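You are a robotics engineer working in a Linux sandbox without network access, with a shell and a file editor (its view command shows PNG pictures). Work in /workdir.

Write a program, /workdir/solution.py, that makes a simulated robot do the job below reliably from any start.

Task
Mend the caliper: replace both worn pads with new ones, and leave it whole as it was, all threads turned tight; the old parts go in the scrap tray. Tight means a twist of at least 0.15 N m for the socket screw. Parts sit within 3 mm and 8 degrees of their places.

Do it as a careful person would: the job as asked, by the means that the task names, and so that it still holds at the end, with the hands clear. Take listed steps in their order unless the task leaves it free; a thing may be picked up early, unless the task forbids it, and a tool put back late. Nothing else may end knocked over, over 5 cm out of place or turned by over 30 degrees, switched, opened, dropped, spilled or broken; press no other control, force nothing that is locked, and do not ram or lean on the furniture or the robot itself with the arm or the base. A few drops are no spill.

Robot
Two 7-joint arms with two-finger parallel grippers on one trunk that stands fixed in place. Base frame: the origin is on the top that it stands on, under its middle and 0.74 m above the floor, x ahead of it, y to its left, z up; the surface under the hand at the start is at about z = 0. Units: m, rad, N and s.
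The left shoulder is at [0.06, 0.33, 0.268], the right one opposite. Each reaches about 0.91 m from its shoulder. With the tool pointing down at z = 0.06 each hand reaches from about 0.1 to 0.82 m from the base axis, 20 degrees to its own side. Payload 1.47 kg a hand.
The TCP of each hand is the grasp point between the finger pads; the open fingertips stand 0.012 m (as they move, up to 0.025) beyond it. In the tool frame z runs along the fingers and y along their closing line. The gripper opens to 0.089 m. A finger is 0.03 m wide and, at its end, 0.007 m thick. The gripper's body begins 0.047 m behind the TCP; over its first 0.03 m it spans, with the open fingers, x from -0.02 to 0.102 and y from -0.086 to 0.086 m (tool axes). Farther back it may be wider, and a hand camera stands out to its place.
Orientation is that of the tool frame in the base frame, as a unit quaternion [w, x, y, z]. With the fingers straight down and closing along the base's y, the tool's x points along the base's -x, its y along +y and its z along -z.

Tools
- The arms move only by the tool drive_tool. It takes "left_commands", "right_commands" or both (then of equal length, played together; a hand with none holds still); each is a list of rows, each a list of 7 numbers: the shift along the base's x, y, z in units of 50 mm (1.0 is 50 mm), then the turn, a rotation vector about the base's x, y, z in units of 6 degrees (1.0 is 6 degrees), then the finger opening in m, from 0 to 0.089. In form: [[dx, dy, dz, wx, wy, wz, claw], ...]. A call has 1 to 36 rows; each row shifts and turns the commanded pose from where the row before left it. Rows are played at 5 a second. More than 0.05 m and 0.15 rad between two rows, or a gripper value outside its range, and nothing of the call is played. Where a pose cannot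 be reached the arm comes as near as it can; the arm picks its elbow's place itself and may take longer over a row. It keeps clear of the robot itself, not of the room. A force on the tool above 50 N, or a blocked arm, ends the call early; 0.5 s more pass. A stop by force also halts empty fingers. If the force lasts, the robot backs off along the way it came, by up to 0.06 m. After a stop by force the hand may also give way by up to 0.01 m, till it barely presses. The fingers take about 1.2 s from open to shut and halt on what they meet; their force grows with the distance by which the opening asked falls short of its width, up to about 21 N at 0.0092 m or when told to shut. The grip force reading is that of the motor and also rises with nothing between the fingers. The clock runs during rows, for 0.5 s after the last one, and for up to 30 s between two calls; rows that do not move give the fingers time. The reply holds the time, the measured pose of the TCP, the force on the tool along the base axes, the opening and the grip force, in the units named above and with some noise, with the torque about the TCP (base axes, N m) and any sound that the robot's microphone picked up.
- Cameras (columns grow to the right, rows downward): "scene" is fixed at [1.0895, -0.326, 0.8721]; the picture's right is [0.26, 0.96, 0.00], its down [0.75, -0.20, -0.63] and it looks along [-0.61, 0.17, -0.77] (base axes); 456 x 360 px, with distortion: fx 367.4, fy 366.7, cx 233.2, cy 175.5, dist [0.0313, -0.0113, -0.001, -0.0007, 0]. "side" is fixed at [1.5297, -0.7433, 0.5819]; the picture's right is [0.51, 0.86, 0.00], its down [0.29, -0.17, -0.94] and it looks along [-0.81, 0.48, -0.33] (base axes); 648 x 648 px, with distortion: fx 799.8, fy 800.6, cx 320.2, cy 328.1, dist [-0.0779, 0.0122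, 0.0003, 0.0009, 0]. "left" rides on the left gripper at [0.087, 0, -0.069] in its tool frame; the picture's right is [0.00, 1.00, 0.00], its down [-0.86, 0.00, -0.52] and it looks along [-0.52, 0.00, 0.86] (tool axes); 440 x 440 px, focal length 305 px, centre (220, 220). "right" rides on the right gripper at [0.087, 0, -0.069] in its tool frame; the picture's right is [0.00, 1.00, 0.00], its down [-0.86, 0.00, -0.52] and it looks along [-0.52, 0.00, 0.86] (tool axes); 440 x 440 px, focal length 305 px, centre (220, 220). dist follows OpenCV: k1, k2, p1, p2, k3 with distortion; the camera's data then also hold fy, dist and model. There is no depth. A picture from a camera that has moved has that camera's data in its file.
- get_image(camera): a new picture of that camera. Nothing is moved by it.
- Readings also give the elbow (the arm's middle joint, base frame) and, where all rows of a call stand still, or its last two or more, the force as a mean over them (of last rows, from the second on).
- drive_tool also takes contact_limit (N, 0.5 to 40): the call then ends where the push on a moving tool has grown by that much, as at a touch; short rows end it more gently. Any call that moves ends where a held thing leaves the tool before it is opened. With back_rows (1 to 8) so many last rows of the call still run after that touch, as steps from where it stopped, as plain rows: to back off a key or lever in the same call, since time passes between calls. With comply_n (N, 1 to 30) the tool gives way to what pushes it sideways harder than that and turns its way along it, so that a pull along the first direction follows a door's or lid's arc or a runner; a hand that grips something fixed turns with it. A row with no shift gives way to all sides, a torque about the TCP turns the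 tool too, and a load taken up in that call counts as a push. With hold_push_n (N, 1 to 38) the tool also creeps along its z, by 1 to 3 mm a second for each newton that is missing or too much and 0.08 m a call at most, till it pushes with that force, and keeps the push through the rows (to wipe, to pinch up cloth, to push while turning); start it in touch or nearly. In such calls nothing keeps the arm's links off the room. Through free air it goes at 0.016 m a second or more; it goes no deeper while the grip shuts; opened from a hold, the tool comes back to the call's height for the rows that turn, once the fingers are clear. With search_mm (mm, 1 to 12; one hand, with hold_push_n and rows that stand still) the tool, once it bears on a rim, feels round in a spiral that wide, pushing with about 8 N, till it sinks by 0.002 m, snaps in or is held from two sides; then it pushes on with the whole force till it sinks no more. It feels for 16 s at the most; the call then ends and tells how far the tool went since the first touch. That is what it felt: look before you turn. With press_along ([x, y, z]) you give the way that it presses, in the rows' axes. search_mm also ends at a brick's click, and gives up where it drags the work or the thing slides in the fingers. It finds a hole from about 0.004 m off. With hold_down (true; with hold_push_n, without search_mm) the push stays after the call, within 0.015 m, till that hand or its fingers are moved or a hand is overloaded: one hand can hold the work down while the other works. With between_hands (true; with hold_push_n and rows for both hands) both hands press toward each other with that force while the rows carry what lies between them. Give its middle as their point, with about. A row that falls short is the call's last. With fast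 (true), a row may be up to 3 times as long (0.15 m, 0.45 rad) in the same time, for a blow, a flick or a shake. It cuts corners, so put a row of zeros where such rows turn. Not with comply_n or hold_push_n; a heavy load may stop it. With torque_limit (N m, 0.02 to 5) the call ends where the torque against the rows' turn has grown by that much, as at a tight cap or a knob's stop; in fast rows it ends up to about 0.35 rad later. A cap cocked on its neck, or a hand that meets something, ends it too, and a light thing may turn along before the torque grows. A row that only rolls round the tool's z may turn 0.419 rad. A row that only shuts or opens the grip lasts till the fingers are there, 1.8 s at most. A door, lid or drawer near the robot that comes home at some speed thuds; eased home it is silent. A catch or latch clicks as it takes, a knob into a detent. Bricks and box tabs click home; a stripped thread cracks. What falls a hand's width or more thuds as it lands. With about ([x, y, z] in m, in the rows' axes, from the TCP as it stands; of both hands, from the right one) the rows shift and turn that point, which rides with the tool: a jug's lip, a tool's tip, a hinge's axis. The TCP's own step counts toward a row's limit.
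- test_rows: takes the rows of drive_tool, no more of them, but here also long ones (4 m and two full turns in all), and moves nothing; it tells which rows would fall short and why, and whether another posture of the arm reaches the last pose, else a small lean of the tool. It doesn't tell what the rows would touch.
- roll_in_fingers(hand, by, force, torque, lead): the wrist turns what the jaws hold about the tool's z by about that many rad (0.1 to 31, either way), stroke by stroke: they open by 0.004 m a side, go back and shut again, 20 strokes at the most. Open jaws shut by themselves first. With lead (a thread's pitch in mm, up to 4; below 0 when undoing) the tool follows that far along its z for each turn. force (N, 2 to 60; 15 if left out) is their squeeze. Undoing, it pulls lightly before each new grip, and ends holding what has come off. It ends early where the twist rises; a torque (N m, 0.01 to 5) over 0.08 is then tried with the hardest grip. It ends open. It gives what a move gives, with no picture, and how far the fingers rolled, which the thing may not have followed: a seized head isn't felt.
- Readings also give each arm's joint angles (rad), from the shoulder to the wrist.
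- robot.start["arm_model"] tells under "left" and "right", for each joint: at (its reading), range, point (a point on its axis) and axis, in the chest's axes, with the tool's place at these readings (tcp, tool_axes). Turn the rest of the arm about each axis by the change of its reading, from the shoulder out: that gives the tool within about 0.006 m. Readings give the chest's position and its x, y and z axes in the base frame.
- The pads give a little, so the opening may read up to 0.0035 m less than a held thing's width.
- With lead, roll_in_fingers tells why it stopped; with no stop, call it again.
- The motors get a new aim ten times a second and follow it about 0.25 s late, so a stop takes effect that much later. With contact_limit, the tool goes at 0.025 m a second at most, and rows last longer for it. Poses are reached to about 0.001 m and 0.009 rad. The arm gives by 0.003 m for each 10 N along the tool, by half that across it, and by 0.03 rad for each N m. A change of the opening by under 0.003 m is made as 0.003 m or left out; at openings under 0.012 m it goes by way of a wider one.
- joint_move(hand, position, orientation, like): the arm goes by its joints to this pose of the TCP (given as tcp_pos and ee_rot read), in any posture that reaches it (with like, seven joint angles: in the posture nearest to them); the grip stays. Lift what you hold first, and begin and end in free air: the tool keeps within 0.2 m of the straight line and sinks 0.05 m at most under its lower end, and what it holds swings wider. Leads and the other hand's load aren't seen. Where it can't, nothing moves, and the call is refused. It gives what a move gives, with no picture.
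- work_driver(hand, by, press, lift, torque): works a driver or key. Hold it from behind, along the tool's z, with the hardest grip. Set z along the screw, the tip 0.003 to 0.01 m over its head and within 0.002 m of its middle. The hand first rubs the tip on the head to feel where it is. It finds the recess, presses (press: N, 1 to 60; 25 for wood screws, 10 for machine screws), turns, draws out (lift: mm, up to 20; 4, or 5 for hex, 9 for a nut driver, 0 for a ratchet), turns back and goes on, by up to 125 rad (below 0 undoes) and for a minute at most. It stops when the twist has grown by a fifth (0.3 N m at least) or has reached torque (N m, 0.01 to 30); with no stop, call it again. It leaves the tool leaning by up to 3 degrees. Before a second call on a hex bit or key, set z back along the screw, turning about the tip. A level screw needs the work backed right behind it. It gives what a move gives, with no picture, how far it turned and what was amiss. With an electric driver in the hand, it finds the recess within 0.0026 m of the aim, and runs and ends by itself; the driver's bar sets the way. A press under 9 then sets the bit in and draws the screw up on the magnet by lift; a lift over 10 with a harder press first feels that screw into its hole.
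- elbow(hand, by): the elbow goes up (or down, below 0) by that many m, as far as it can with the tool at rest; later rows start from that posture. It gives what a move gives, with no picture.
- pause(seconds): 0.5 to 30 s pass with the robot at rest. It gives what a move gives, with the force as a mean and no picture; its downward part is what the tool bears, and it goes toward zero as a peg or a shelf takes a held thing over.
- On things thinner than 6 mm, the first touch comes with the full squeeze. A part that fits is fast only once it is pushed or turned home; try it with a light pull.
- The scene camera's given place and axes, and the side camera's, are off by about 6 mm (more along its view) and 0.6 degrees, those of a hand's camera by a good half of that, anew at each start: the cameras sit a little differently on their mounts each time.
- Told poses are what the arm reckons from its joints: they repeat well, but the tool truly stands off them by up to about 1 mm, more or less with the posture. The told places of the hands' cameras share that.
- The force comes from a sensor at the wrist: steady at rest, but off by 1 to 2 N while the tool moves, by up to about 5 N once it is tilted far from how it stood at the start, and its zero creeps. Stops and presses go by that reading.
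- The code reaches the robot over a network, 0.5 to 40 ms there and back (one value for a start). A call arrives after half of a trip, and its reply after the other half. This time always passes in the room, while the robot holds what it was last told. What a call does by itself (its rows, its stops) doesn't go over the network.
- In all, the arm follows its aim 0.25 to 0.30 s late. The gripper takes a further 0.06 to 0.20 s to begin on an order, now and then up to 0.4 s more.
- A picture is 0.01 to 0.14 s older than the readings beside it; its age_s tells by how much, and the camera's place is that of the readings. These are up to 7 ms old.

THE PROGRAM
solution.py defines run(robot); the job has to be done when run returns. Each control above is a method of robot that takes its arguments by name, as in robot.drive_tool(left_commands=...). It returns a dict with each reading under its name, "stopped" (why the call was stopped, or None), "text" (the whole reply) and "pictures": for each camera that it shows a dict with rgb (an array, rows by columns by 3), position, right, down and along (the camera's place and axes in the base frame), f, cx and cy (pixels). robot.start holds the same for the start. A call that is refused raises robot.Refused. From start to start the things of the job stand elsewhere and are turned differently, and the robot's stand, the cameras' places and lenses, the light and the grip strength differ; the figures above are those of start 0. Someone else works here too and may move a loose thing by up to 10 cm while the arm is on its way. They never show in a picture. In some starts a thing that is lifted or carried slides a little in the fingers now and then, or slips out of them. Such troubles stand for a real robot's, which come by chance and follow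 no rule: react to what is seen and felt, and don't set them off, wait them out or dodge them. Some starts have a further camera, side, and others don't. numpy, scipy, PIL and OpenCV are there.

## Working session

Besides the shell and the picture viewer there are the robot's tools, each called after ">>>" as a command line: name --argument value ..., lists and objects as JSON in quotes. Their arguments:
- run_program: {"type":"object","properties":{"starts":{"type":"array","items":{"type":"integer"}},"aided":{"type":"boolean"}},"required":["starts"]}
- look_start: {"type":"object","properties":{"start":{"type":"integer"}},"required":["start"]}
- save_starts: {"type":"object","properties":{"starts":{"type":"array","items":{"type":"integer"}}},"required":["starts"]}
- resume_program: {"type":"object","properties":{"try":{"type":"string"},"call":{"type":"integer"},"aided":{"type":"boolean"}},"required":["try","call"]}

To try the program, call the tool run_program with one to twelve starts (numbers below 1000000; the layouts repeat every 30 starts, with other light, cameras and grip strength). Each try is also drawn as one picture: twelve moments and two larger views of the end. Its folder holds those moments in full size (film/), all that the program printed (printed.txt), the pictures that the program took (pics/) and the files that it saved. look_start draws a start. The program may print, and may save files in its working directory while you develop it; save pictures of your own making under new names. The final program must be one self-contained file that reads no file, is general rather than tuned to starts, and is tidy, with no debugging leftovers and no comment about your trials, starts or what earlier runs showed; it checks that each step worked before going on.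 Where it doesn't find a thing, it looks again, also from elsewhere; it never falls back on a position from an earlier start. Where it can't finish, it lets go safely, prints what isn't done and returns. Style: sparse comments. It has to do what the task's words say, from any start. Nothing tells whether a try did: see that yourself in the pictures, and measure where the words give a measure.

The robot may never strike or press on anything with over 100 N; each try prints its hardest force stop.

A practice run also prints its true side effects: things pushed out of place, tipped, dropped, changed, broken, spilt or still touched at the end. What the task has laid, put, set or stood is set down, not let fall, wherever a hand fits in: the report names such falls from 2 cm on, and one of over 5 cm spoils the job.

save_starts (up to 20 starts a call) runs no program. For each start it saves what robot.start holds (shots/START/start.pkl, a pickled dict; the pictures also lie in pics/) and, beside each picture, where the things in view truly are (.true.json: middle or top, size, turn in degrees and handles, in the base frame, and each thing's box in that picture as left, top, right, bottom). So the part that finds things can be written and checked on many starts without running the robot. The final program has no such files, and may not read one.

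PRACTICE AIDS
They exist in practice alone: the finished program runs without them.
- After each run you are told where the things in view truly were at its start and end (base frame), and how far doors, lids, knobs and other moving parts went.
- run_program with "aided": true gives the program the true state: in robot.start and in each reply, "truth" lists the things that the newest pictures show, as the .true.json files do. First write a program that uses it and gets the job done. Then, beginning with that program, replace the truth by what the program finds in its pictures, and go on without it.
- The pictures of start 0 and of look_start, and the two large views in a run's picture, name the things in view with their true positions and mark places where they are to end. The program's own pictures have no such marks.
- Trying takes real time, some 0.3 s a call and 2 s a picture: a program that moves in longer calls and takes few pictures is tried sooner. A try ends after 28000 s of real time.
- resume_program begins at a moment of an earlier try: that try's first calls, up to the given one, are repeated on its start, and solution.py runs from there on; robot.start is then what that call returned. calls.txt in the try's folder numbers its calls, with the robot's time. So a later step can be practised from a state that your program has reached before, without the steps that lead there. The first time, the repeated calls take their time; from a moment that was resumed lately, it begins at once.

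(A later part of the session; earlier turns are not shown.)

```bash
cd /workdir && cat src/60_handling.py src/65_keeping.py
```

```text
# ---------------------------------------------------------------- picking and placing

Grip = namedtuple('Grip', 'tool point width claw cost')
HOVER, NEAR = 0.09, 0.032
IN_PLACE = spread_of(1.5, 1.5, 0.4, 0.1, 0.1, 0.7)
FUMBLES = np.array([(0, 0, 0), (0, 0, 0), (1, 0, 0), (-1, 0, 0), (0, 1, 0), (0, -1, 0),
                    (1, 1, 0), (-1, -1, 0), (1, -1, 0), (-1, 1, 0)]) * 1.2 * MM


def grips(height, closing, width, depth, leans, cost=0.0):
    """Grips round a point on a part's z, closing along its 'x' or 'y', leaning about the closing line."""
    found = []
    for flip, lean in itertools.product((0, np.pi), sorted({s * rad(a) for a in leans for s in (-1, 1)})):
        tip = (depth - 4 * abs(np.sin(lean))) * MM
        tool = (flat(0, 0, flip + (closing == 'x') * np.pi / 2, height * MM) @ DOWN @ spin(Y * lean)
                @ pose((0.0108 * np.sin(lean), 0, tip - tip_at(width * MM))))
        found.append(Grip(tool, Z * height * MM, width * MM, (width + 9) * MM, cost + abs(lean) + 2 * lean ** 2))
    return found


PAD_GRIPS = grips(61, 'x', 30, 6.5, (0, 10, 20, 30, 45)) + grips(62, 'y', 5, 6.5, (0, 8, 15, 23, 32, 42), 0.6)
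GRIPS = {
    BAR: grips(13, 'x', 24, 8, (0, 10, 20)),
    SPRING: grips(11, 'x', 35, 7, (0, 10, 20, 45)) + grips(12, 'y', 10.5, 6.5, (0, 10), 0.6),
    WORN_PAD: PAD_GRIPS,
    NEW_PAD: PAD_GRIPS,
    # leaning one way, the handle hides the shaft from the camera
    KEY: [grip._replace(cost=grip.cost + (grip.tool[2, 0] > 0.1)) for grip in grips(85, 'y', 18, 21, (0, 10, 20))],
    SCREW: grips(4, 'x', 13, 3, (0, 10, 20)) + grips(4, 'y', 13, 3, (0, 10, 20)),
}


def over(T, height):
    """The tool pose T drawn back upward, square to its closing line."""
    way = Z - T[:3, 1] * T[2, 1]
    return pose(way / norm(way) * height) @ T


def toppled(T, height):
    """The pose in which a pad that leans on its lower edge comes to lie."""
    hinge = np.cross(Z, T[:3, 2])
    return pose(np.r_[T[:2, 3], height], turn(hinge / (norm(hinge) + 1e-9) * np.arcsin(T[2, 2])) @ T[:3, :3])


def grip_balls(grip):
    return np.vstack([hand_balls(grip.claw), hand_balls(grip.width + MM)])


def from_above(tools, grip):
    """For which of the tool poses the hand points downward and is clear of the bench."""
    balls, ups = grip_balls(grip), np.asarray(tools)[..., 2, :]
    return (ups[..., 2] < -0.4) & ((ups[..., :3] @ balls[:, :3].T - balls[:, 3]).min(-1) > -ups[..., 3])


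class Handler(Bench):
    """Takes parts and sets them down, looking before each touch."""

    def locate(self, thing, view):
        """Finds a thing again in a fresh picture, and looks further if it has been moved. True if it had been."""
        before = thing.pose
        if thing.name == 'caliper':
            T, share = sight(thing.shape, before, view, IN_PLACE, self.boxes(thing))
            trace('locate caliper', share, gap_between(before, T))
            if share > 0.4:
                self.shift(thing, T)
            return False
        carried = [t for t in self.things.values() if t.base is thing and t.shape is not WORN_PAD]
        shape, others = thing.shape, self.boxes(thing, *carried)
        for part in carried:
            shape = shape.joined(part.shape, inv(before) @ part.pose)
        T, share = sight(shape, before, view, STANDING, others)
        trace('locate', thing.name, share, gap_between(before, T))
        views = [view]
        while share < 0.55:
            turns = np.arange(-40, 41, 8) if len(views) < 4 else np.arange(0, 360, 8)
            _, T = search(shape, yawed(before, turns), views[-2:], 0.125, others)
            T, share = refine(shape, T, views[-1:], STANDING, others)
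            trace('searched', thing.name, share, gap_between(before, T))
            if share < 0.55:
                self.rise(0.2)
                view = self.look(before[:3, 3], 0.33, views) if len(views) < 4 else None
                if view is None and thing.shape in GRIPS:
                    self.lose(thing, 'is not where it was')
                if view is None:
                    raise Trouble(f'the {thing.name} is not to be found')
                views.append(view)
                shape = thing.shape if len(views) > 2 else shape
        for twin in self.things.values():
            if twin is not thing and twin.shape is thing.shape and norm((twin.pose - T)[:3, 3]) < 0.01:
                twin.pose = before
        self.shift(thing, T)
        moved = gap_between(before, T)
        return norm(moved[:3]) > 0.025 or norm(moved[3:]) > 0.2

    def reaches(self, T, grip):
        """How awkward it is to come down to the tool pose T with this grip; None if that can't be done."""
        low = self.arm.posture(T) if from_above(T, grip) else None
        high = None if low is None else self.arm.posture(over(T, HOVER), low)
        if high is None:
            return None
        hands = np.vstack([balls_at(over(T, h), grip_balls(grip)) for h in (0, 0.008, 0.02, 0.045, HOVER)])
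        links = np.vstack([self.arm.link_balls(joints)[1] for joints in (low, high)])
        if self.gap(hands, links) < 0:
            return None
        both = np.array([low, high])
        strains = [0.95 - both[:, 3].min(), 2 * (both[:, 3].max() - 2.75), np.abs(both[:, 4]).max() - 1,
                   -0.6 - both[:, 5].min(), -1.5 * (T[2, 0] + 0.2)]
        if T[2, 2] > -0.8:
            strains.append(25 * (0.04 - clearance(links, self.obstacles())))
        return 0.05 * low[6] ** 2 + np.maximum(strains, 0).sum() + self.dislike(T)

    def plan(self, part, places, choice):
        """The best grip that suits the part where it is and at one of the places (cost, pose), with that place."""
        start, best, patience = part.pose, (np.inf, None, None), 200
        poses, pairs = np.reshape([T for _, T in places], (-1, 4, 4)), []
        for grip in choice:
            effort = 0 if part is self.held else self.reaches(start @ grip.tool, grip)
            if effort is not None:
                pairs += [(grip.cost + effort + cost + 0.5 * max(T[2] @ grip.tool[:, 2] - grip.tool[2, 2], 0), grip, T)
                          for cost, T in itertools.compress(places, from_above(poses @ grip.tool, grip))]
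        for cost, grip, T in sorted(pairs, key=lambda pair: pair[0]):
            patience -= best[1] is not None
            if cost >= best[0] or not patience:
                break
            part.pose = T
            effort = self.reaches(T @ grip.tool, grip)
            if effort is not None and cost + effort < best[0]:
                best = cost + effort, grip, T
        part.pose = start
        return best[1:]

    def inspect(self, part, view):
        """Finds a part in a fresh picture. True if it is not where it was thought to be."""
        if part.base is None:
            return self.locate(part, view)
        if self.locate(part.root(), view):
            return True
        T, share = sight(part.shape, part.pose, view, spread_of(1.2, 1.2, 0.5, 1, 0.5, 1), self.boxes(part))
        trace('inspect', part.name, share, gap_between(part.pose, T))
        if share < 0.3:
            self.lose(part, 'is not in its place')
        if share > 0.45:
            part.pose = T
        return False

    def take(self, part, places, choice=None):
        """Picks a part up with a grip that suits one of the places, and gives that place."""
        arm, choice, tugs = self.arm, GRIPS[part.shape] if choice is None else choice, 0
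        for _ in range(6):
            grip, place = self.plan(part, places(), choice)
            if grip is None:
                raise Trouble(f'no grip suits the {part.name}')
            trace('take', part.name, grip.width, np.round(grip.tool[:3, 2], 2), place[:3, 3])
            self.travel(over(part.pose @ grip.tool, HOVER), grip.claw)
            for height in (HOVER,) if part.root().name == 'caliper' else (HOVER, NEAR):
                T = part.pose @ grip.tool
                if height < HOVER:
                    self.approach(over(T, height), over(T, HOVER), grip.claw)
                if self.inspect(part, arm.view()):
                    break
            else:
                if not self.pinch(part.pose @ grip.tool, grip):
                    choice = [other._replace(cost=other.cost + 0.6 * (other is grip)) for other in choice]
                elif self.lift(part, grip):
                    return place
                elif (tugs := tugs + 1) == 3:
                    raise Stuck(f'the {part.name} does not come free')
            self.rise(T[2, 3] + HOVER)
        self.lose(part, 'could not be gripped')

    def pinch(self, T, grip):
        """Comes down to the tool pose T and shuts the fingers. True if they then stand at the grip's width."""
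        arm = self.arm
        self.approach(over(T, NEAR), over(T, HOVER), grip.claw)
        arm.settle(over(T, NEAR), Z * 0.02, 0.6 * MM)
        there = arm.move(T, 0.004, contact_limit=7)
        if not there and norm(gap_between(arm.pose, T)[:3]) < 1.8 * MM:
            there = arm.move(over(arm.pose, MM))
        if there and arm.grip(0) and -0.004 < arm.opening - grip.width < 0.002:
            return True
        trace('missed', arm.stopped, arm.opening, gap_between(arm.pose, T), arm.force)
        arm.grip(grip.claw)
        arm.move(over(T, NEAR))
        return False

    def lift(self, part, grip):
        """Draws a gripped part up gently. If something holds it back, lets go of it again and gives False."""
        arm = self.arm
        seen = inv(arm.pose) @ part.pose
        slide = gap_between(inv(grip.tool), seen)
        self.held, self.hold, self.grasp = part, nudged(inv(grip.tool), slide * [1, 0, 1, 0, 1, 0]), grip
        trace('gripped', arm.opening, slide, arm.force)
        if part.shape is KEY and 0.85 < part.pose[2, 2] < 0.997:
            key = arm.aim @ self.hold
            arm.move(nudged(key, np.r_[Z * MM, np.cross(key[:3, 2], Z)]) @ inv(self.hold), 0.003, contact_limit=8)
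        start = arm.aim
        if not arm.move(raised(start, 0.028), 0.004, contact_limit=12):
            trace('lift stopped', arm.stopped, arm.force)
            self.check_hold()
            arm.move(start, 0.004, contact_limit=12)
            self.release(part.base)
            return False
        part.base = None
        arm.move(raised(start, HOVER if part.shape in (WORN_PAD, NEW_PAD) else 0.052), 0.021)
        self.check_move()
        return True

    def gauge(self, view):
        """Looks whether the part has slid in the fingers, and if so how it lies now. True if it has swung far."""
        arm, part, point = self.arm, self.held, self.grasp.point
        T = arm.pose @ self.hold
        across = arm.pose[:3, 1]
        along = np.cross(across, Z) / norm(np.cross(across, Z))
        axes = pose(at(T, point), np.c_[along, across, np.cross(along, across)])
        fitted, share = refine(part.shape, T, [view], spread_of(0.4, 0.3, 1.5, 0.4, 1, 0.4), axes=axes)
        to_beat = share + 0.08
        slides = np.vstack([grid(along, Z, 0.0075, 0.75 * MM) + (across * y - Z * z) * MM
                            for y in (0, -0.6, 0.6) for z in (3, 18)[:1 + (part.shape is KEY)]])
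        for swing, colours in itertools.product(sorted({*range(-7, 8), *range(-80, 81, 4)}, key=abs), (True, False)):
            if share > (0.78 if abs(swing) < 16 else 0.72):
                break
            start = axes @ spin(Y * rad(swing)) @ inv(axes) @ T
            _, slid = scan(part.shape, [start], slides, [view], blur=0.5 * MM, colours=colours)
            slid, better = refine(part.shape, slid, [view], spread_of(1.5, 0.5, 1.5, 0.7, 2, 0.7), axes=axes)
            # seen from far behind, the key's handle hides the very edges that would tell against a fit
            vague = part.shape is KEY and slid[:3, 2] @ arm.pose[:3, 0] > 0.5 > T[:3, 2] @ arm.pose[:3, 0]
            if better > to_beat + abs(swing) / 1000 + 0.12 * vague:
                trace('gauge wide', swing, share, better, gap_between(T, slid))
                fitted, share, to_beat = slid, better, better + 0.03
        swung = norm(gap_between(T, fitted)[3:]) > 0.09
        change = gap_between(inv(axes) @ T, inv(axes) @ fitted)
        trace('gauge', part.name, share, change, arm.opening)
        doubt = spread_of(1.5, 1.5, 1.5, 1.5, 1.2, 1.5) * (0.6 if part.shape is KEY else 1)
        if share > 0.4 and (np.abs(change) > doubt).any():
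            trace('SLID')
            self.hold = inv(arm.pose) @ fitted
        return share > 0.4 and swung

    def tool_for(self, target):
        """The tool pose that brings the held part to target, if the arm has room there."""
        T = target @ inv(self.hold)
        joints = self.arm.posture(T, roll=2.9)
        if joints is None or self.room([joints], self.arm.opening) < -0.002:
            self.shun(T, f'there is no room to set the {self.held.name} down as it is held')
        return T

    def lower(self, target, entry):
        """Brings the held part down to target by feel, from entry above it. Gives how far short it stopped."""
        arm = self.arm
        T = self.tool_for(target)
        self.approach(raised(T, entry), raised(T, entry + 0.012))
        arm.settle(raised(T, entry), self.hold[:3, 3], 0.45 * MM)
        if self.held.shape is BAR and target[2, 3] > 0.1:
            # the loose screws tug at the bar as they find their holes, so it passes that height briskly
            arm.move(raised(T, 0.0035))
        marks = [(entry - 0.012, 0.0015), (0.006, 0.004), (-0.004, 0.001)] if entry > 0.025 else [(-0.004, 0.001)]
        steps, last = [], arm.aim
        for height, step in marks:
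            steps += arm.leg(last, raised(T, height), step)
            last = raised(T, height)
        arm.play(steps, contact_limit=5)
        self.check_hold()
        short = (arm.pose @ self.hold)[2, 3] - target[2, 3]
        trace('lowered', self.held.name, short, arm.stopped, arm.force, gap_between(target, arm.pose @ self.hold))
        return short

    def release(self, base):
        arm, part = self.arm, self.held
        part.pose, part.base, part.fell, self.held = arm.pose @ self.hold, base, False, None
        if base and base.shape is TRAY:
            part.pose = toppled(part.pose, 0.009)
        arm.grip(self.grasp.claw)
        arm.play(arm.leg(arm.aim, over(arm.aim, 0.02), 0.01) + arm.leg(over(arm.aim, 0.02), over(arm.aim, HOVER)))
        self.check_move()
        if base and base.shape is CALIPER:
            self.inspect(part, arm.view())

    def put(self, base, place, entry, slack):
        """Sets the held part down at a place in base's frame, or on the bench if there is no base."""
        arm, part = self.arm, self.held
        part.seats[1:] = [(base, place)] if base else part.seats[1:]
        for attempt, offset in enumerate(FUMBLES * (2 if part.shape is KEY else 1)):
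            for _ in range(3):
                self.travel(raised(self.tool_for(base.pose @ place if base else place), entry + 0.012))
                view = arm.view()
                swung = self.gauge(view)
< truncated lines 288-355 >
...       for corners in prints + [cells(at(B, CORNERS * half)) for B, half in TRUNK + ARM_BASES]:
            cv2.fillConvexPoly(free, cv2.convexHull(corners), 0)
        gaps = cv2.distanceTransform(free, cv2.DIST_L2, 5) * cell
        spots, places = centre + grid(X, Y, 0.4, 0.02), []
        rest = part.shape.resting(part.pose if angle is None else flat(0, 0, yaw_of(part.pose)) @ part.shape.lying(angle))
        for swing in rad(np.arange(-180, 180, 30)):
            T = flat(0, 0, swing) @ rest
            under = cells(spots[:, None] + at(T, part.shape.edges[::4, :3]))
            gap = gaps[under[..., 1], under[..., 0]].min(1)
            costs = norm(spots - centre, axis=1) + 12 * np.maximum(0.05 - gap, 0) + 0.05 * abs(swing)
            places += [(costs[k], pose(spots[k]) @ T) for k in np.argsort(costs)[:25] if gap[k] > 0.015]
        return places

    def tray_places(self, tilts):
        """Ways to rest a pad on its lower edge in the tray, tilted so far that it lies down gently."""
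        tray = self.things['tray']
        others = [at(t.pose, t.shape.middle) for t in self.things.values() if t.base is tray]
        places = []
        for quarter, face, tilt, back in itertools.product(range(4), (0, 1), tilts, (-0.068, -0.034, 0)):
            foot = tray.pose @ flat(0, 0, quarter * np.pi / 2, 0.004) @ pose((0, back, 0))
            middle = at(foot, Y * 0.034)
            stacked = any(norm((middle - other)[:2]) < 0.062 for other in others)
            T = foot @ pose(Z * (0.003 + 0.003 * (1 - face) + 0.01 * stacked)) @ spin(X * -rad(tilt))
            cost = max(56 - tilt, 0) / 40 + 0.5 * stacked + 0.4 * (back == -0.034)
            places.append((cost, T @ flat(0, 0, face * np.pi)))
        return places

    def pad_seats(self, pad, base, seats):
        """Those of the seats in base that hold no other pad."""
        pads = [t for t in self.things.values() if t.shape in (NEW_PAD, WORN_PAD) and t is not pad and t.base is base]
        return [seat for seat in seats if all(norm((base.pose @ seat - t.pose)[:3, 3]) > 0.025 for t in pads)]

    def homes(self, part):
        """Where a part may wait: places (cost, pose) by the thing that takes it there, or None for the bench."""
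        caliper, tray, holder, rack = (self.things[name] for name in ('caliper', 'tray', 'holder', 'rack'))
        if part.shape is WORN_PAD:
            return {tray: self.tray_places((90, 75, 56, 40, 20))}
        if part.shape is KEY:
            angles = np.arange(0, 360, 30)
            costs = 1.5 * (angles % 180 > 0) + np.abs(np.sin(rad(angles)))
            return {holder: list(zip(costs, yawed(holder.pose @ KEY_IN_HOLDER, angles)))}
        if part.shape is SCREW:
            return {caliper: [(0, T) for T in yawed(caliper.pose @ part.seats[0][1], np.arange(0, 360, 30))]}
        if part.shape is NEW_PAD:
            slots = PADS_IN_RACK + [spin(Z * np.pi) @ T for T in PADS_IN_RACK]
            return {base: [(0, base.pose @ T) for T in self.pad_seats(part, base, seats)]
                    for base, seats in ((caliper, NEW_PAD_SEATS), (rack, slots))}
        return {None: self.free_places(part)[::4]}

    def stops(self, part):
        """Places to lay a part down another way round, best where the hand can then lean in from its top end."""
        places = []
        for k, angle in enumerate(STOPS[part.shape] + (None,)):
            for cost, T in self.free_places(part, angle, True)[::7]:
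                top, heading = at(T, np.array(FACES[part.shape][0][0]) * MM), np.arctan2(T[1, 2], T[0, 2])
                tool = flat(*top[:2], heading, 0.03) @ DOWN @ spin(Y * rad(58)) @ pose(Z * -0.02)
                if part is self.held or norm(gap_between(part.pose, T) / spread_of(100, 100, 50, 55, 55, 55)) > 1:
                    cramped = self.reaches(tool, GRIPS[part.shape][0]) is None
                    places.append((cost + 6 + 3 * k + 2 * cramped, T))
        return places + [(cost + 2, raised(T, 0.012)) for cost, T in places]

    def set_down(self, base, places):
        """Sets the held part down at the best of the places that its grip allows. True if there was one."""
        entry = 0.054 if base and base.shape is CALIPER else 0.037 if base else 0.02
        to_base = inv(base.pose) if base else np.eye(4)
        for _ in range(4):
            hold, shunned = self.hold, len(self.shunned)
            place = self.plan(self.held, places, [self.grasp._replace(tool=inv(hold))])[1]
            if place is None:
                break
            try:
                self.put(base, to_base @ place, entry, 0.008 if base else 0.014)
                return True
            except Trouble as trouble:
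                trace('set_down', trouble)
                if not self.held:
                    raise
                self.rise(0.2, 0.01)
            if self.hold is hold and len(self.shunned) == shunned:
                break
        return False

    def bring_home(self, part):
        """Sets the held part down where it may wait. If the grip does not allow that, it goes on the bench anyhow."""
        if not any(self.set_down(*home) for home in self.homes(part).items()):
            if not self.set_down(None, self.stops(part)):
                raise Trouble(f'there is no room to set the {part.name} down')
            part.lost = True

    def pinches(self, part):
        """Grips for a part however it lies: on each pair of its faces, as deep as the fingers get there."""
        found, obstacles = [], self.obstacles()
        for point, axis, width, cost in FACES[part.shape]:
            point, width = np.array(point) * MM, width * MM
            claw = min(width + 0.009, OPEN)
            for way, lean, aside in itertools.product((1, -1), rad((0, -15, 15, -30, 30, -42, 42, -54, 54, -64, 64)),
                                                      (0, -7, 7, -11, 11, -13.5, 13.5)):
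                y = way * part.pose[:3, axis]
                if abs(y[2]) > 0.75:
                    break
                x = np.cross(y, -Z) / norm(np.cross(y, -Z))
                tips = pose(at(part.pose, point), np.c_[x, y, np.cross(x, y)]) @ spin(Y * lean) @ pose(X * aside * MM)
                depths = (depth for depth in (8, 5, 3, 1.5, 0) if clearance(
                    balls_at(tips @ pose(Z * (depth * MM - tip_at(claw))), hand_balls(claw)), obstacles) > 0.4 * MM)
                for depth in itertools.islice(depths, 2):
                    tool = inv(part.pose) @ tips @ pose(Z * (depth * MM - tip_at(width)))
                    effort = cost + 0.15 * (8 - depth) + 0.003 * aside ** 2 + 0.3 * abs(lean)
                    found.append(Grip(tool, point, width, claw, effort))
        return found

    def ground(self, points):
        """How high the known things reach over each point."""
        boxes = self.boxes(self.things['leaflet'])
        local, halves = in_boxes(boxes, points)
        tops = np.array([B[2, 3] + np.abs(B[2, :3]) @ half for B, half in boxes])
        return ((np.abs(local[:, :2]) < halves[:, :2]).all(1) * tops[:, None]).max(0)

    def spot(self, part, centre, span, views):
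        """The best fit of a part in one of its seats or lying near centre: its merit, edge share, pose and base."""
        shape, others = part.shape, self.boxes()
        props = others + placed(self.things['bar'].pose, LOOSE_HEADS) * (shape is not BAR)
        twins = [t for t in self.things.values() if t.shape is shape and not t.lost]
        single = [view.without(grown([b for t in twins for b in placed(t.pose, shape.boxes)], MM)) for view in views]
        bare = [view.without(grown(others, 2 * MM)) for view in views]
        shifts = grid(X, Y, span, 0.006)
        shifts[:, 2] = self.ground(centre + shifts)
        starts, fits = [], [(0, 0, part.pose, None)]

        def note(T, share, level, base=None):
            for twin in twins:
                apart = np.abs(at(inv(twin.pose) @ T, shape.middle) - shape.middle)
                if (apart < 0.6 * np.ptp(shape.edges[:, :3], axis=0)).all():
                    twin.pose = T if share > 0.7 else twin.pose
                    return
            points = np.c_[at(T, shape.edges[:, :3]), np.zeros(len(shape.edges))]
            if base or clearance(points, others + [BENCH]) > -0.003 and (level or clearance(points, props) < 0.006):
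                score = scan(shape, [T], np.zeros((1, 3)), views if share > 0.7 and not base else single, others, MM)[0]
                fits.append((score + share + 0.05 * bool(base) - 0.2 * (not level), share, T, base))

        for base, seat in part.seats:
            poses = [base.pose @ seat]
            if norm((poses[0][:3, 3] - centre)[:2]) < span + 0.05:
                if shape is KEY:
                    poses = leaning(yawed(poses[0], np.arange(-90, 90, 4)), 0.04, 0.04)
                _, T = scan(shape, poses, grid(X, Y, MM, MM), views, others)
                note(*refine(shape, T, views, spread_of(1.5, 1.5, 0.7, 2, 0.7, 1.5), others), True, base)
        for angle, on_bench in itertools.product(RESTS[shape], (True, False)):
            some = shifts[(shifts[:, 2] == 0) == on_bench]
            if len(some):
                poses = [T @ shape.lying(angle) for T in yawed(pose(centre), np.arange(0, 360, 12))]
                starts.append(scan(shape, poses, some, bare if on_bench else single, blur=4 * MM))
                _, T = search(shape, starts[-1][1:], single, 0.006, others)
                note(*refine(shape, T, views, STANDING, others), on_bench)
        if max(fit[0] for fit in fits) < 1.25:
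            poses = tumbled(shape, at(max(starts, key=lambda start: start[0])[1], shape.middle), range(0, 360, 24), 15)
            cube = np.vstack([grid(X, Y, 0.024, 0.006) + Z * z * MM for z in (-18, -9, 0, 9)])
            starts += [scan(shape, poses, cube, some, blur=4 * MM) for some in [single, views][:1 + bool(twins)]]
            for top, angle in itertools.product([at(t.pose, shape.middle) + Z * 0.01 for t in twins], RESTS[shape]):
                if norm((top - centre)[:2]) < span:
                    starts.append(scan(shape, tumbled(shape, top, [angle], 6), grid(X, Y, 0.051, 0.003), views, blur=1.5 * MM))
        if norm((part.pose[:3, 3] - centre)[:2]) < 0.1:
            leans = leaning(yawed(part.pose, np.arange(0, 180, 15) if shape is KEY else (0, -15, 15)), 0.4, 0.2)
            falls = np.outer(np.arange(-0.03, part.pose[2, 3] + 0.003, 0.003), -Z)
            starts += [scan(shape, poses, falls, single, others, 4 * MM) for poses in ([part.pose], leans)]
        for _, start in starts:
            note(*climb(shape, start, views, others), False)
        merit, _, T, _ = max(fits, key=lambda fit: fit[0])
        if shape is KEY and 0.45 < merit < 1.25:
            cube = np.vstack([grid(X, Y, 0.006, 0.003) + Z * z * MM for z in range(-21, 22, 7)])
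            note(*climb(shape, scan(shape, propped(T), cube, views, others, 2.5 * MM)[1], views, others), False)
        trace('spot', part.name, [(round(float(f[0]), 2), round(float(f[1]), 2)) for f in fits])
        return max(fits, key=lambda fit: fit[0])

    def survey(self, point, distance):
        """Views of a point from three sides. Notes where a falling part has knocked the loose things round it."""
        views = []
        for _ in range(3):
            views += itertools.islice(filter(None, (self.look(point, distance + more, views) for more in (0, 0.05, 0.1))), 1)
        for thing in self.things.values():
            if thing.base or thing.lost or thing.shape in (CALIPER, LEAFLET) or norm(thing.pose[:3, 3] - point) > 0.17:
                continue
            shape, others = thing.shape, self.boxes(thing)
            _, share = refine(shape, thing.pose, views, IN_PLACE, others)
            if share < 0.5:
                _, T = search(shape, yawed(thing.pose, np.arange(-64, 65, 8)), views, 0.1, others)
                T, better = refine(shape, T, views, STANDING, others)
                trace('survey', thing.name, share, better, gap_between(thing.pose, T))
                if better > max(share + 0.15, 0.5):
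                    self.shift(thing, T)
        return views

    def hunt(self, part):
        """Looks for a lost part from several sides, first where it was last and then all round."""
        last, best = at(part.pose, part.shape.middle) * [1, 1, 0], (0.9, 0, None, None)
        self.arm.grip(OPEN)
        for shift in sorted(grid(X, Y, 0.18, 0.18), key=norm):
            merit, _, T, _ = self.spot(part, last + shift, 0.15, self.survey(last + shift + Z * 0.03, 0.32))
            if merit > 0.75:
                middle = at(T, part.shape.middle)
                fit = self.spot(part, middle * [1, 1, 0], 0.084, self.survey(middle, 0.22))
                best = max(best, fit, key=lambda fit: fit[0])
                trace('hunt', part.name, fit[0], fit[1], fit[3] and fit[3].name, at(fit[2], part.shape.middle), np.round(fit[2][:3, :3].T, 2).tolist())
            if best[0] > 1.25 or best[1] > 0.78:
                break
        if best[2] is None:
            raise Trouble(f'the {part.name} is lost')
        part.pose, part.base, part.lost = best[2], best[3], False
        tray = self.things['tray']
        if part.shape is WORN_PAD and np.abs(at(inv(tray.pose) @ part.pose, part.shape.middle)).max() < 0.07:
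            part.base = tray

    def in_order(self, part):
        """Whether a thing is in a seat, or stands where the fingers can take it as usual."""
        if part.base or part.shape not in GRIPS:
            return True
        base, seat = part.seats[0]
        places = [(0, T) for T in yawed(base.pose @ seat, (0, 180))]
        return part.shape in (BAR, SPRING) and upright(part.pose) and self.plan(part, places, GRIPS[part.shape])[0]

    def restore(self, part):
        """Finds a part if it is lost and, grip by grip, stands it up where it may wait."""
        for _ in range(7):
            if part.lost:
                self.hunt(part)
            if part is not self.held:
                if self.in_order(part):
                    return
                self.take(part, lambda: sum(self.homes(part).values(), self.stops(part)), self.pinches(part))
                self.gauge(self.arm.view())
            self.bring_home(part)
        raise Trouble(f'the {part.name} could not be stood up again')

    def recover(self):
        """Sets down what the hand holds and puts all parts in order."""
        self.rise(np.clip(self.arm.aim[2, 3] + 0.08, 0.2, 0.31), 0.01)
        for part in sorted(self.things.values(), key=lambda part: part is not self.held):
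            if part not in self.strays:
                self.restore(part)

    def leave_strays(self):
        """Gives up on worn pads that are out of the caliper but can't be got into the tray. True if there are any."""
        pads = {t for t in self.things.values() if t.shape is WORN_PAD and not t.base} - self.strays - {self.held}
        self.strays |= pads
        return bool(pads)
```

```bash
cd /workdir && cat src/70_screws.py src/80_job.py; cat build.py; cat e4.py; cat lg.sh rg.sh
```

```text
# ---------------------------------------------------------------- screws

PITCH, THREAD, SOCKET = 1.25 * MM, 7.3 * MM, 4.3 * MM
HEAD_TOP, BAR_TOP = 0.128, 0.1285
TIGHT = 0.35


class Fitter(Keeper):
    """Turns the screws with the key, stroke by stroke, and follows them by the depth of its tip."""

    def head(self, end):
        """The top of a screw's head when it is home."""
        return at(self.things['caliper'].pose, (0, end * 0.058, HEAD_TOP))

    def sweep(self, head, hold):
        """The widest range of the key's yaw, in whole sixths of a turn, that the arm can follow over a head."""
        step, good = rad(5), []
        for yaw in np.arange(72) * step:
            postures = [self.arm.posture(flat(*head[:2], yaw, head[2] + h) @ inv(hold), roll=2.73) for h in (0, 0.03)]
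            good.append(all(p is not None for p in postures) and self.room(postures[:1], 0.018) > 0.008)
        count, first = max((len(list(itertools.takewhile(bool, good[k:] + good[:k]))), k) for k in range(72))
        middle, half = (first + (count - 1) / 2) * step, np.clip((count - 1) // 12, 0, 5) * np.pi / 6
        return middle - half, middle + half

    def take_key(self):
        if self.held:
            return
        key, heads = self.things['key'], [self.head(end) for end in (-1, 1)]
        choice = []
        for grip in sorted(GRIPS[KEY], key=lambda grip: grip.cost):
            if all(grip.cost <= other.cost for other in choice) and self.reaches(key.pose @ grip.tool, grip) is not None:
                span = min(np.ptp(self.sweep(head, inv(grip.tool))) for head in heads)
                choice += [grip._replace(cost=grip.cost + max(4 - span, 0))] * int(span > 1)
        if not choice:
            raise Trouble('the key cannot be worked on the screws')
        self.take(key, lambda: [(0, key.pose)], choice)

    def return_key(self, square=False):
        """Puts the key into its holder; if square, turned as it stood at first."""
        key, holder = self.things['key'], self.things['holder']
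        for _ in range(4):
            if key.base is holder and not (square and abs(key.pose[:3, 0] @ holder.pose[:3, 0]) > 0.35):
                return
            if not self.held:
                self.take(key, lambda: self.homes(key)[holder])
            self.bring_home(key)
            if not key.base:
                break
        raise Trouble('the key is not back in its holder')

    def key_at(self, point, yaw):
        return flat(*point[:2], yaw, point[2]) @ inv(self.hold)

    def tip(self, tool):
        return at(tool, self.hold[:3, 3])

    def key_yaw(self, near):
        return near + wrap(yaw_of(self.arm.aim @ self.hold) - near)

    def arc(self, point, start, end, step=0.41):
        """Steps that turn the key on its tip; they may be long only as far as the hand just rolls."""
        tool = inv(self.hold)
        rolls = norm(tool[:2, 2]) < np.sin(rad(12.5))
        step = min(step, max(0.14, rolls * 1.5 * MM / max(norm(tool[:2, 3]), MM)))
        count = max(int(np.ceil(abs(end - start) / step)), 1)
        return [(self.key_at(point, yaw), 0) for yaw in np.linspace(start, end, count + 1)[1:]]

    def press(self, steps, **options):
        """Plays steps while the key is pushed down."""
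        arm = self.arm
        done = arm.play(steps, hold_push_n=5, press_along=[0, 0, -1], **options)
        arm.aim = raised(arm.aim, arm.pose[2, 3] - arm.aim[2, 3] - done * 1.5 * MM)
        self.check_hold()

    def hop(self, point, height):
        """Lifts the key's tip to height and takes it over to point."""
        arm = self.arm
        way = [arm.aim, raised(arm.aim, max(height - self.tip(arm.aim)[2], 0))]
        way += [self.key_at(np.r_[point[:2], z], self.key_yaw(0)) for z in (height, point[2])]
        arm.play([step for A, B in zip(way, way[1:]) for step in arm.leg(A, B) + [(B, 0)]])
        self.check_move()

    def feel(self, point, gap):
        """Touches down on a point from gap above it. Gives how much higher the tip came to rest."""
        arm = self.arm
        self.hop(point + Z * gap, HEAD_TOP + 0.017)
        arm.settle(arm.aim, self.hold[:3, 3], MM)
        free = arm.force[2]
        for rows in (8, 5, 5):
            self.press([(arm.aim, 0)] * rows)
            trace('felt', self.tip(arm.pose)[2] - point[2], arm.force, free)
            if arm.force[2] > free + 1.7:
                break
        return self.tip(arm.pose)[2] - point[2]

    def feel_screw(self, end, bearing):
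        """Feels the key's length on the bar and then the rim of a screw's head. Gives how far that stands out."""
        arm, caliper = self.arm, self.things['caliper']
        longer = self.feel(at(caliper.pose, (0, end * 0.026, BAR_TOP)), 0.005)
        self.hold = inv(arm.pose) @ raised(arm.pose @ self.hold, -longer)
        return self.feel(self.head(end) - turn(Z * bearing) @ caliper.pose[:3, 1] * end * 0.0047, THREAD + 0.006)

    def show_key(self, end, way):
        """Takes the key to where the caliper is in sight and the tip shows against the bench. False if it can't."""
        arm, caliper = self.arm, self.things['caliper']
        over_bar = at(caliper.pose, (0, end * 0.026, BAR_TOP + 0.03))
        inward = (self.things['leaflet'].pose - caliper.pose)[:3, 3] * [1, 1, 0]
        spots = at(caliper.pose, sorted(grid(X, Y, 0.12, 0.02), key=norm) + Z * (BAR_TOP + 0.022))
        spots += inward / norm(inward) * 0.04
        marks = at(caliper.pose, CALIPER.edges[::8, :3])
        for yaw in np.linspace(*self.sweep(self.head(end), self.hold)[::way], 20):
            for spot in spots if arm.posture(self.key_at(over_bar, yaw), roll=2.75) is not None else ():
                T = self.key_at(spot, yaw)
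                eye, rays = at(T, CAMERA_IN_TOOL[:3, 3]), at(inv(T @ CAMERA_IN_TOOL), marks)
                behind = eye + (spot - eye) * eye[2] / (eye - spot)[2] + grid(X, Y, 0.02, 0.02)
                bare = not hidden(eye, behind, placed(caliper.pose, CALIPER.boxes)).any()
                seen = (np.abs(rays[:, 0]) < 0.7 * rays[:, 2]) & (rays[:, 1] < 0.1 * rays[:, 2] + np.abs(rays[:, 0]))
                route = bare and seen.mean() > 0.5 and self.route(T, arm.opening)
                if route:
                    self.travel(T, route=route)
                    return True
        return False

    def ready_key(self, end, way):
        """Sights the key and the caliper, and gives the key's sweep. Grips the key anew if it has slid far."""
        for _ in range(8):
            self.take_key()
            if self.show_key(end, way):
                view = self.arm.view()
                self.gauge(view)
                self.locate(self.things['caliper'], view)
                slide = gap_between(inv(self.grasp.tool), self.hold)
                first, last = self.sweep(self.head(end), self.hold)
                if -0.009 < slide[2] < 0.013 and abs(slide[4]) < 0.08 and first < last:
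                    return first, last
            self.return_key()
        raise Trouble('the key does not stay put in the fingers')

    def draw_key(self, height):
        """Draws the key up till its tip is at height, working it loose if it binds."""
        arm = self.arm
        for wiggle in (0.05, -0.1, 0.1, -0.1, 0.1, 0):
            free = arm.move(raised(arm.aim, max(height - self.tip(arm.aim)[2], 0)), 0.004, contact_limit=10)
            self.check_hold()
            if free and self.tip(arm.pose)[2] > height - 1.5 * MM:
                return
            trace('BINDS', free, arm.force, arm.moment, self.tip(arm.pose)[2] - height)
            arm.aim = raised(arm.aim, arm.pose[2, 3] - arm.aim[2, 3])
            if not free:
                arm.play(self.arc(self.tip(arm.aim) - Z * MM, self.key_yaw(0), self.key_yaw(0) + wiggle) * 2)
        raise Trouble('the key is stuck in a screw')

    def stroke(self, head, rise, start, end, step, **options):
        """Sets the key into a head that stands at rise and turns it. Gives the rise that its tip then tells."""
        arm = self.arm
        over = head + Z * (rise + 0.0035)
        self.draw_key(max(over[2], self.tip(arm.pose)[2] + 0.003))
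        trace('  drawn', (self.tip(arm.pose) - head) * 1000, arm.force)
        back = self.arc(self.tip(arm.aim), self.key_yaw((start + end) / 2), start)
        arm.play(back + arm.leg(back[-1][0], self.key_at(over, start)))
        self.check_move()
        arm.settle(arm.aim, self.hold[:3, 3], 0.7 * MM)
        trace('  poised', (self.tip(arm.pose) - over) * 1000, arm.force, arm.moment)
        self.press([(arm.aim, 0)] * 3 + self.arc(over, start, end, step), **options)
        trace('stroke', (self.tip(arm.pose) - head) * 1000 + [0, 0, 4.3], arm.force, arm.moment, arm.joints[[2, 6]], arm.stopped)
        return self.tip(arm.pose)[2] - head[2] + SOCKET

    def ease(self, way):
        """Turns the key back against the way it was turned, till it no longer twists the screw."""
        arm = self.arm
        for _ in range(8):
            if -way * arm.moment[2] > 0.08:
                arm.play(self.arc(self.tip(arm.aim), self.key_yaw(0), self.key_yaw(0) - way * 0.04) * 2)
                trace('eased', arm.moment)

    def tighten(self, head, end):
        """Goes on turning a seated screw in small steps. True once the twist is well over what is asked."""
        arm = self.arm
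        yaw, twist = self.key_yaw(end + 2.6), 0
        while twist < TIGHT and yaw > end - 0.1:
            steps = self.arc(np.r_[head[:2], self.tip(arm.aim)[2]], yaw, yaw - 0.1, 0.05)
            self.press(steps + steps[-1:] * 2)
            twist, yaw = arm.moment[2], yaw - 0.1
            trace('tighten', twist, self.tip(arm.pose)[2] - head[2] + SOCKET)
        self.ease(-1)
        return twist >= TIGHT

    def run_out(self, head, rise, first, last):
        """Undoes a screw till it rises no more or catches at the end of its thread. False if the key misses."""
        gain = (last - first) / (2 * np.pi) * PITCH
        left, risen = THREAD - rise + PITCH, 0
        while left > 0 or risen > 0.75 * gain or rise < THREAD - 0.002:
            if min(left - PITCH, THREAD - rise) > gain + MM:
                told = self.stroke(head, rise, first, last, 0.41)
            else:
                told = self.stroke(head, rise, first, last, 0.15, torque_limit=0.15)
                if self.arm.stopped:
                    self.ease(1)
                    return told > THREAD - 0.002
            if not -0.0028 < told - rise < gain + 0.0024 or left < -3 * PITCH:
                return False
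            told = np.clip(told, rise, min(rise + gain + 0.5 * MM, THREAD))
            left, risen, rise = left - gain, told - rise, told
        return True

    def run_in(self, head, rise, first, last):
        """Does a screw up till it is tight, or till the key misses or the screw won't go on. True if tight."""
        gain, idle = (first - last) / (2 * np.pi) * PITCH, 0
        while idle < 2 * PITCH:
            near = rise - idle < gain + 0.6 * MM
            told = self.stroke(head, rise, first, last, 0.14 if near else 0.41, torque_limit=0.15)
            if not -0.002 - gain < told - rise < 0.0027:
                break
            idle, rise = (0, told) if told < rise - 0.3 * MM else (idle + gain, rise)
            if self.arm.stopped and (rise - idle > 0.002 or self.tighten(head, last)):
                return rise - idle <= 0.002
        return False

    def work_screw(self, end, undo):
        """Turns a screw out till it is free of its thread, or in till it is tight."""
        way, run = (1, self.run_out) if undo else (-1, self.run_in)
        done, best, fumbles = False, -np.inf, 0
        while fumbles < len(FUMBLES) - 1:
            first, last = self.ready_key(end, -way if done else way)[::way]
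            rise = self.feel_screw(end, 0.5 * fumbles)
            if not -0.002 < rise < THREAD + 0.003:
                fumbles += 3
                continue
            best, fumbles = (way * rise, 0) if way * rise > best + 0.5 * MM else (best, fumbles + 1)
            if done and (rise > THREAD + (-0.8 if fumbles else 0.3) * MM if undo else rise < 0.9 * MM):
                return self.draw_key(HEAD_TOP + 0.025)
            done = run(self.head(end) + FUMBLES[fumbles] * 1.3, rise, first, last)
            self.draw_key(HEAD_TOP + 0.023)
            if fumbles % 4 == 3 and not done:
                self.return_key()
        self.draw_key(HEAD_TOP + 0.025)
        raise Unturned('a screw could not be turned ' + ('out' if undo else 'tight'))

# ---------------------------------------------------------------- the job

class Job(Fitter):
    def prepare(self):
        self.things, self.near = {}, []
        self.find_caliper()
        self.find_leaflet()
        self.calibrate()
        caliper = self.things['caliper']
        self.add('bar', BAR, BAR_SEAT, caliper)
        _, holder, rack = (self.find(name) for name in ('tray', 'holder', 'rack'))
        rack.shape, holder.shape = RACK, HOLDER
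        self.add('key', KEY, KEY_IN_HOLDER, holder)
        for k in (0, 1):
            self.add(f'new pad {k + 1}', NEW_PAD, PADS_IN_RACK[k], rack)
            self.add(f'worn pad {k + 1}', WORN_PAD, PAD_SEATS[k], caliper)
            self.add(f'spring {k + 1}', SPRING, SPRING_SEATS[k], caliper)

    def set_aside(self, name):
        part = self.things[name]
        if part.base or part.pose[2, 3] > 0.01:
            self.put(None, self.take(part, lambda: self.free_places(part)), 0.02, 0.008)

    def take_off_bar(self):
        try:
            self.set_aside('bar')
        except Stuck:
            for end in (-1, 1):
                self.work_screw(end, True)
            raise

    def scrap(self, name):
        pad, tray = self.things[name], self.things['tray']
        if pad.base is not tray:
            choice = [grip for grip in PAD_GRIPS if grip.width > 0.02]
            place = self.take(pad, lambda: self.tray_places((56, 46, 36, 20)), choice)
            self.put(tray, inv(tray.pose) @ place, 0.045, 0.03)
        elif pad.fell:
            pad.fell = False
            self.take(pad, lambda: self.homes(pad)[tray], self.pinches(pad))
            self.restore(pad)
        view = self.look(tray.pose[:3, 3], 0.33)
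        if view:
            moved, others = self.locate(tray, view), self.boxes(pad)
            _, T = search(WORN_PAD, yawed(pad.pose, (-8, 0, 8)), [view], 0.018, others)
            pad.pose, share = refine(WORN_PAD, T, [view], STANDING, others)
            trace('in tray', share)
            if moved or share < 0.3:
                self.lose(pad, 'may have missed the tray')

    def fit(self, name, seats, entry, slack=3.5 * MM):
        """Puts a part into one of the seats, which are given in the caliper's frame."""
        part, caliper = self.things[name], self.things['caliper']
        for tries_left in range(3, -1, -1):
            if part.base is caliper:
                misses = [gap_between(caliper.pose @ seat, part.pose) for seat in seats]
                trace('fitted', name, min(misses, key=norm))
                if any(norm(miss[:3]) < 2.6 * MM and norm(miss[3:]) < rad(6) for miss in misses):
                    return
            if tries_left:
                place = self.take(part, lambda: [(0, caliper.pose @ seat) for seat in seats])
                seat = min(seats, key=lambda seat: norm(gap_between(caliper.pose @ seat, place)))
                self.put(caliper, seat, entry, slack)
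        raise Trouble(f'the {name} does not sit right')

    def fit_pad(self, k):
        pad = self.things[f'new pad {k + 1}']
        self.fit(pad.name, self.pad_seats(pad, self.things['caliper'], NEW_PAD_SEATS), 0.054)

    def fit_spring(self, k):
        caliper = self.things['caliper']
        pad = min((inv(caliper.pose) @ t.pose for t in self.things.values() if t.shape is NEW_PAD),
                  key=lambda T: norm(T[:3, 3] - SPRING_SEATS[k][:3, 3]))
        x, y, _ = at(pad, Z * 0.06)
        seat = SPRING_SEATS[k].copy()
        seat[:2, 3] = x, (y + seat[1, 3]) / 2
        self.fit(f'spring {k + 1}', [seat, seat @ spin(Z * np.pi)], 0.022)

    def fit_screw(self, k):
        """Looks for a screw in its hole in the bar, and puts it there if it is not."""
        name, caliper = f'screw {k + 1}', self.things['caliper']
        if name not in self.things:
            self.add(name, SCREW, SCREW_SEATS[k], caliper)
        screw = self.things[name]
        view = screw.base and self.look(screw.pose[:3, 3], 0.2)
        if view:
            screw.pose, share = sight(SCREW, screw.pose, view, spread_of(4, 4, 1, 1, 1, 1), self.boxes(screw))
            trace('screw', share, gap_between(caliper.pose @ SCREW_SEATS[k], screw.pose))
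            if share < 0.4:
                self.lose(screw, 'is not in the bar')
        self.fit(name, yawed(SCREW_SEATS[k], np.arange(0, 360, 10)), 0.02)

    def do_up(self, k):
        try:
            self.work_screw(2 * k - 1, False)
        except Unturned:
            self.return_key()
            self.fit_screw(k)
            raise

    def steps(self):
        both = (0, 1)
        return ([(f'undo screw {k + 1}', partial(self.work_screw, 2 * k - 1, True)) for k in both]
                + [('put the key down', self.return_key), ('take off the bar', self.take_off_bar)]
                + [(f'take off spring {k + 1}', partial(self.set_aside, f'spring {k + 1}')) for k in both]
                + [(f'scrap worn pad {k + 1}', partial(self.scrap, f'worn pad {k + 1}')) for k in both]
                + [(f'fit new pad {k + 1}', partial(self.fit_pad, k)) for k in both]
                + [(f'fit spring {k + 1}', partial(self.fit_spring, k)) for k in both]
                + [('fit the bar', partial(self.fit, 'bar', [BAR_SEAT, BAR_SEAT @ spin(Z * np.pi)], 0.02, 0.005))]
                + [(f'tighten screw {k + 1}', partial(self.do_up, k)) for k in both]
                + [('put the key back', partial(self.return_key, True))])

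    def attempt(self, step):
        """Does a step. Where it fails, puts things in order and tries again."""
        troubles, self.shunned = [], []
        while True:
            try:
                if troubles and 'key' in self.things:
                    self.recover()
                return step()
            except (Trouble, self.robot.Refused) as trouble:
                troubles.append(str(trouble))
                trace('TROUBLE', trouble)
                if len(troubles) > 11 or troubles.count(troubles[-1]) > 4:
                    raise

    def withdraw(self):
        """Sets down what the hand still holds and takes the hand up, clear of the work."""
        arm = self.arm
        with suppress(Trouble, self.robot.Refused):
            if self.held:
                self.rise(0.2, 0.01)
                self.bring_home(self.held)
        if self.held:
            arm.move(raised(arm.aim, -arm.aim[2, 3]), 0.01, contact_limit=5)
            arm.grip(self.grasp.claw)
        arm.move(raised(arm.aim, max(0.24 - arm.aim[2, 3], 0)), 0.02)


def run(robot):
    job = Job(robot)
    steps = [('find the things', job.prepare)] + job.steps()
    undone = [name for name, _ in steps]
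    for name, step in steps:
        try:
            job.attempt(step)
            undone.remove(name)
        except (Trouble, robot.Refused) as trouble:
            print(f'Could not {name}: {trouble}.')
            if not job.leave_strays():
                break
    print(f'Not done: {", ".join(undone)}.' if undone else 'Both pads are replaced and both screws are tight.')
    job.withdraw()
import sys,glob,base64,re
src=''.join(open(f).read() for f in sorted(glob.glob('src/*.py')))
if len(sys.argv)>1 and sys.argv[1]!='final':
    src+=open('devtail.py').read()
    if len(sys.argv)>2: src+='\nBLOB=%r\n'%base64.b64encode(open(sys.argv[2],'rb').read()).decode()
    src+=open(sys.argv[1]).read()
else:
    src=re.sub(r' as trouble:\n(\s*trace\()',r':\n\1',src)
    src=''.join(l for l in src.splitlines(True) if not re.match(r'\s*trace\(',l))
    assert 'trace' not in src
compile(src,'s','exec'); open('solution.py','w').write(src); print(src.count('\n'),'lines')
def run(robot): dev_run(robot)
#!/bin/bash
# condensed log
grep -v -e '> stopped.*TOUCH' -e '   drawn' -e 'TRUE \(leaflet\|brake cal\|pad holder\|scrap tray\|key holder\)' $(ls runs/$1/log.txt runs/$1/printed.txt 2>/dev/null | head -1) | sed -E 's/ \[0\.[0-9]+, 0\.[0-9]+, 0\.[0-9]+\]$//; s/stopped in row [0-9]+ \(\w+ hand\): TOUCHu/T/; s/  +/ /g' | cut -c1-${2:-170}
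#!/bin/bash
./lg.sh $1 ${4:-230} | awk -v a=$2 -v b=$3 '{ if ($1 ~ /^\[[0-9]+$/) { n=substr($1,2)+0 } if (n>=a && n<=b) print }'
```

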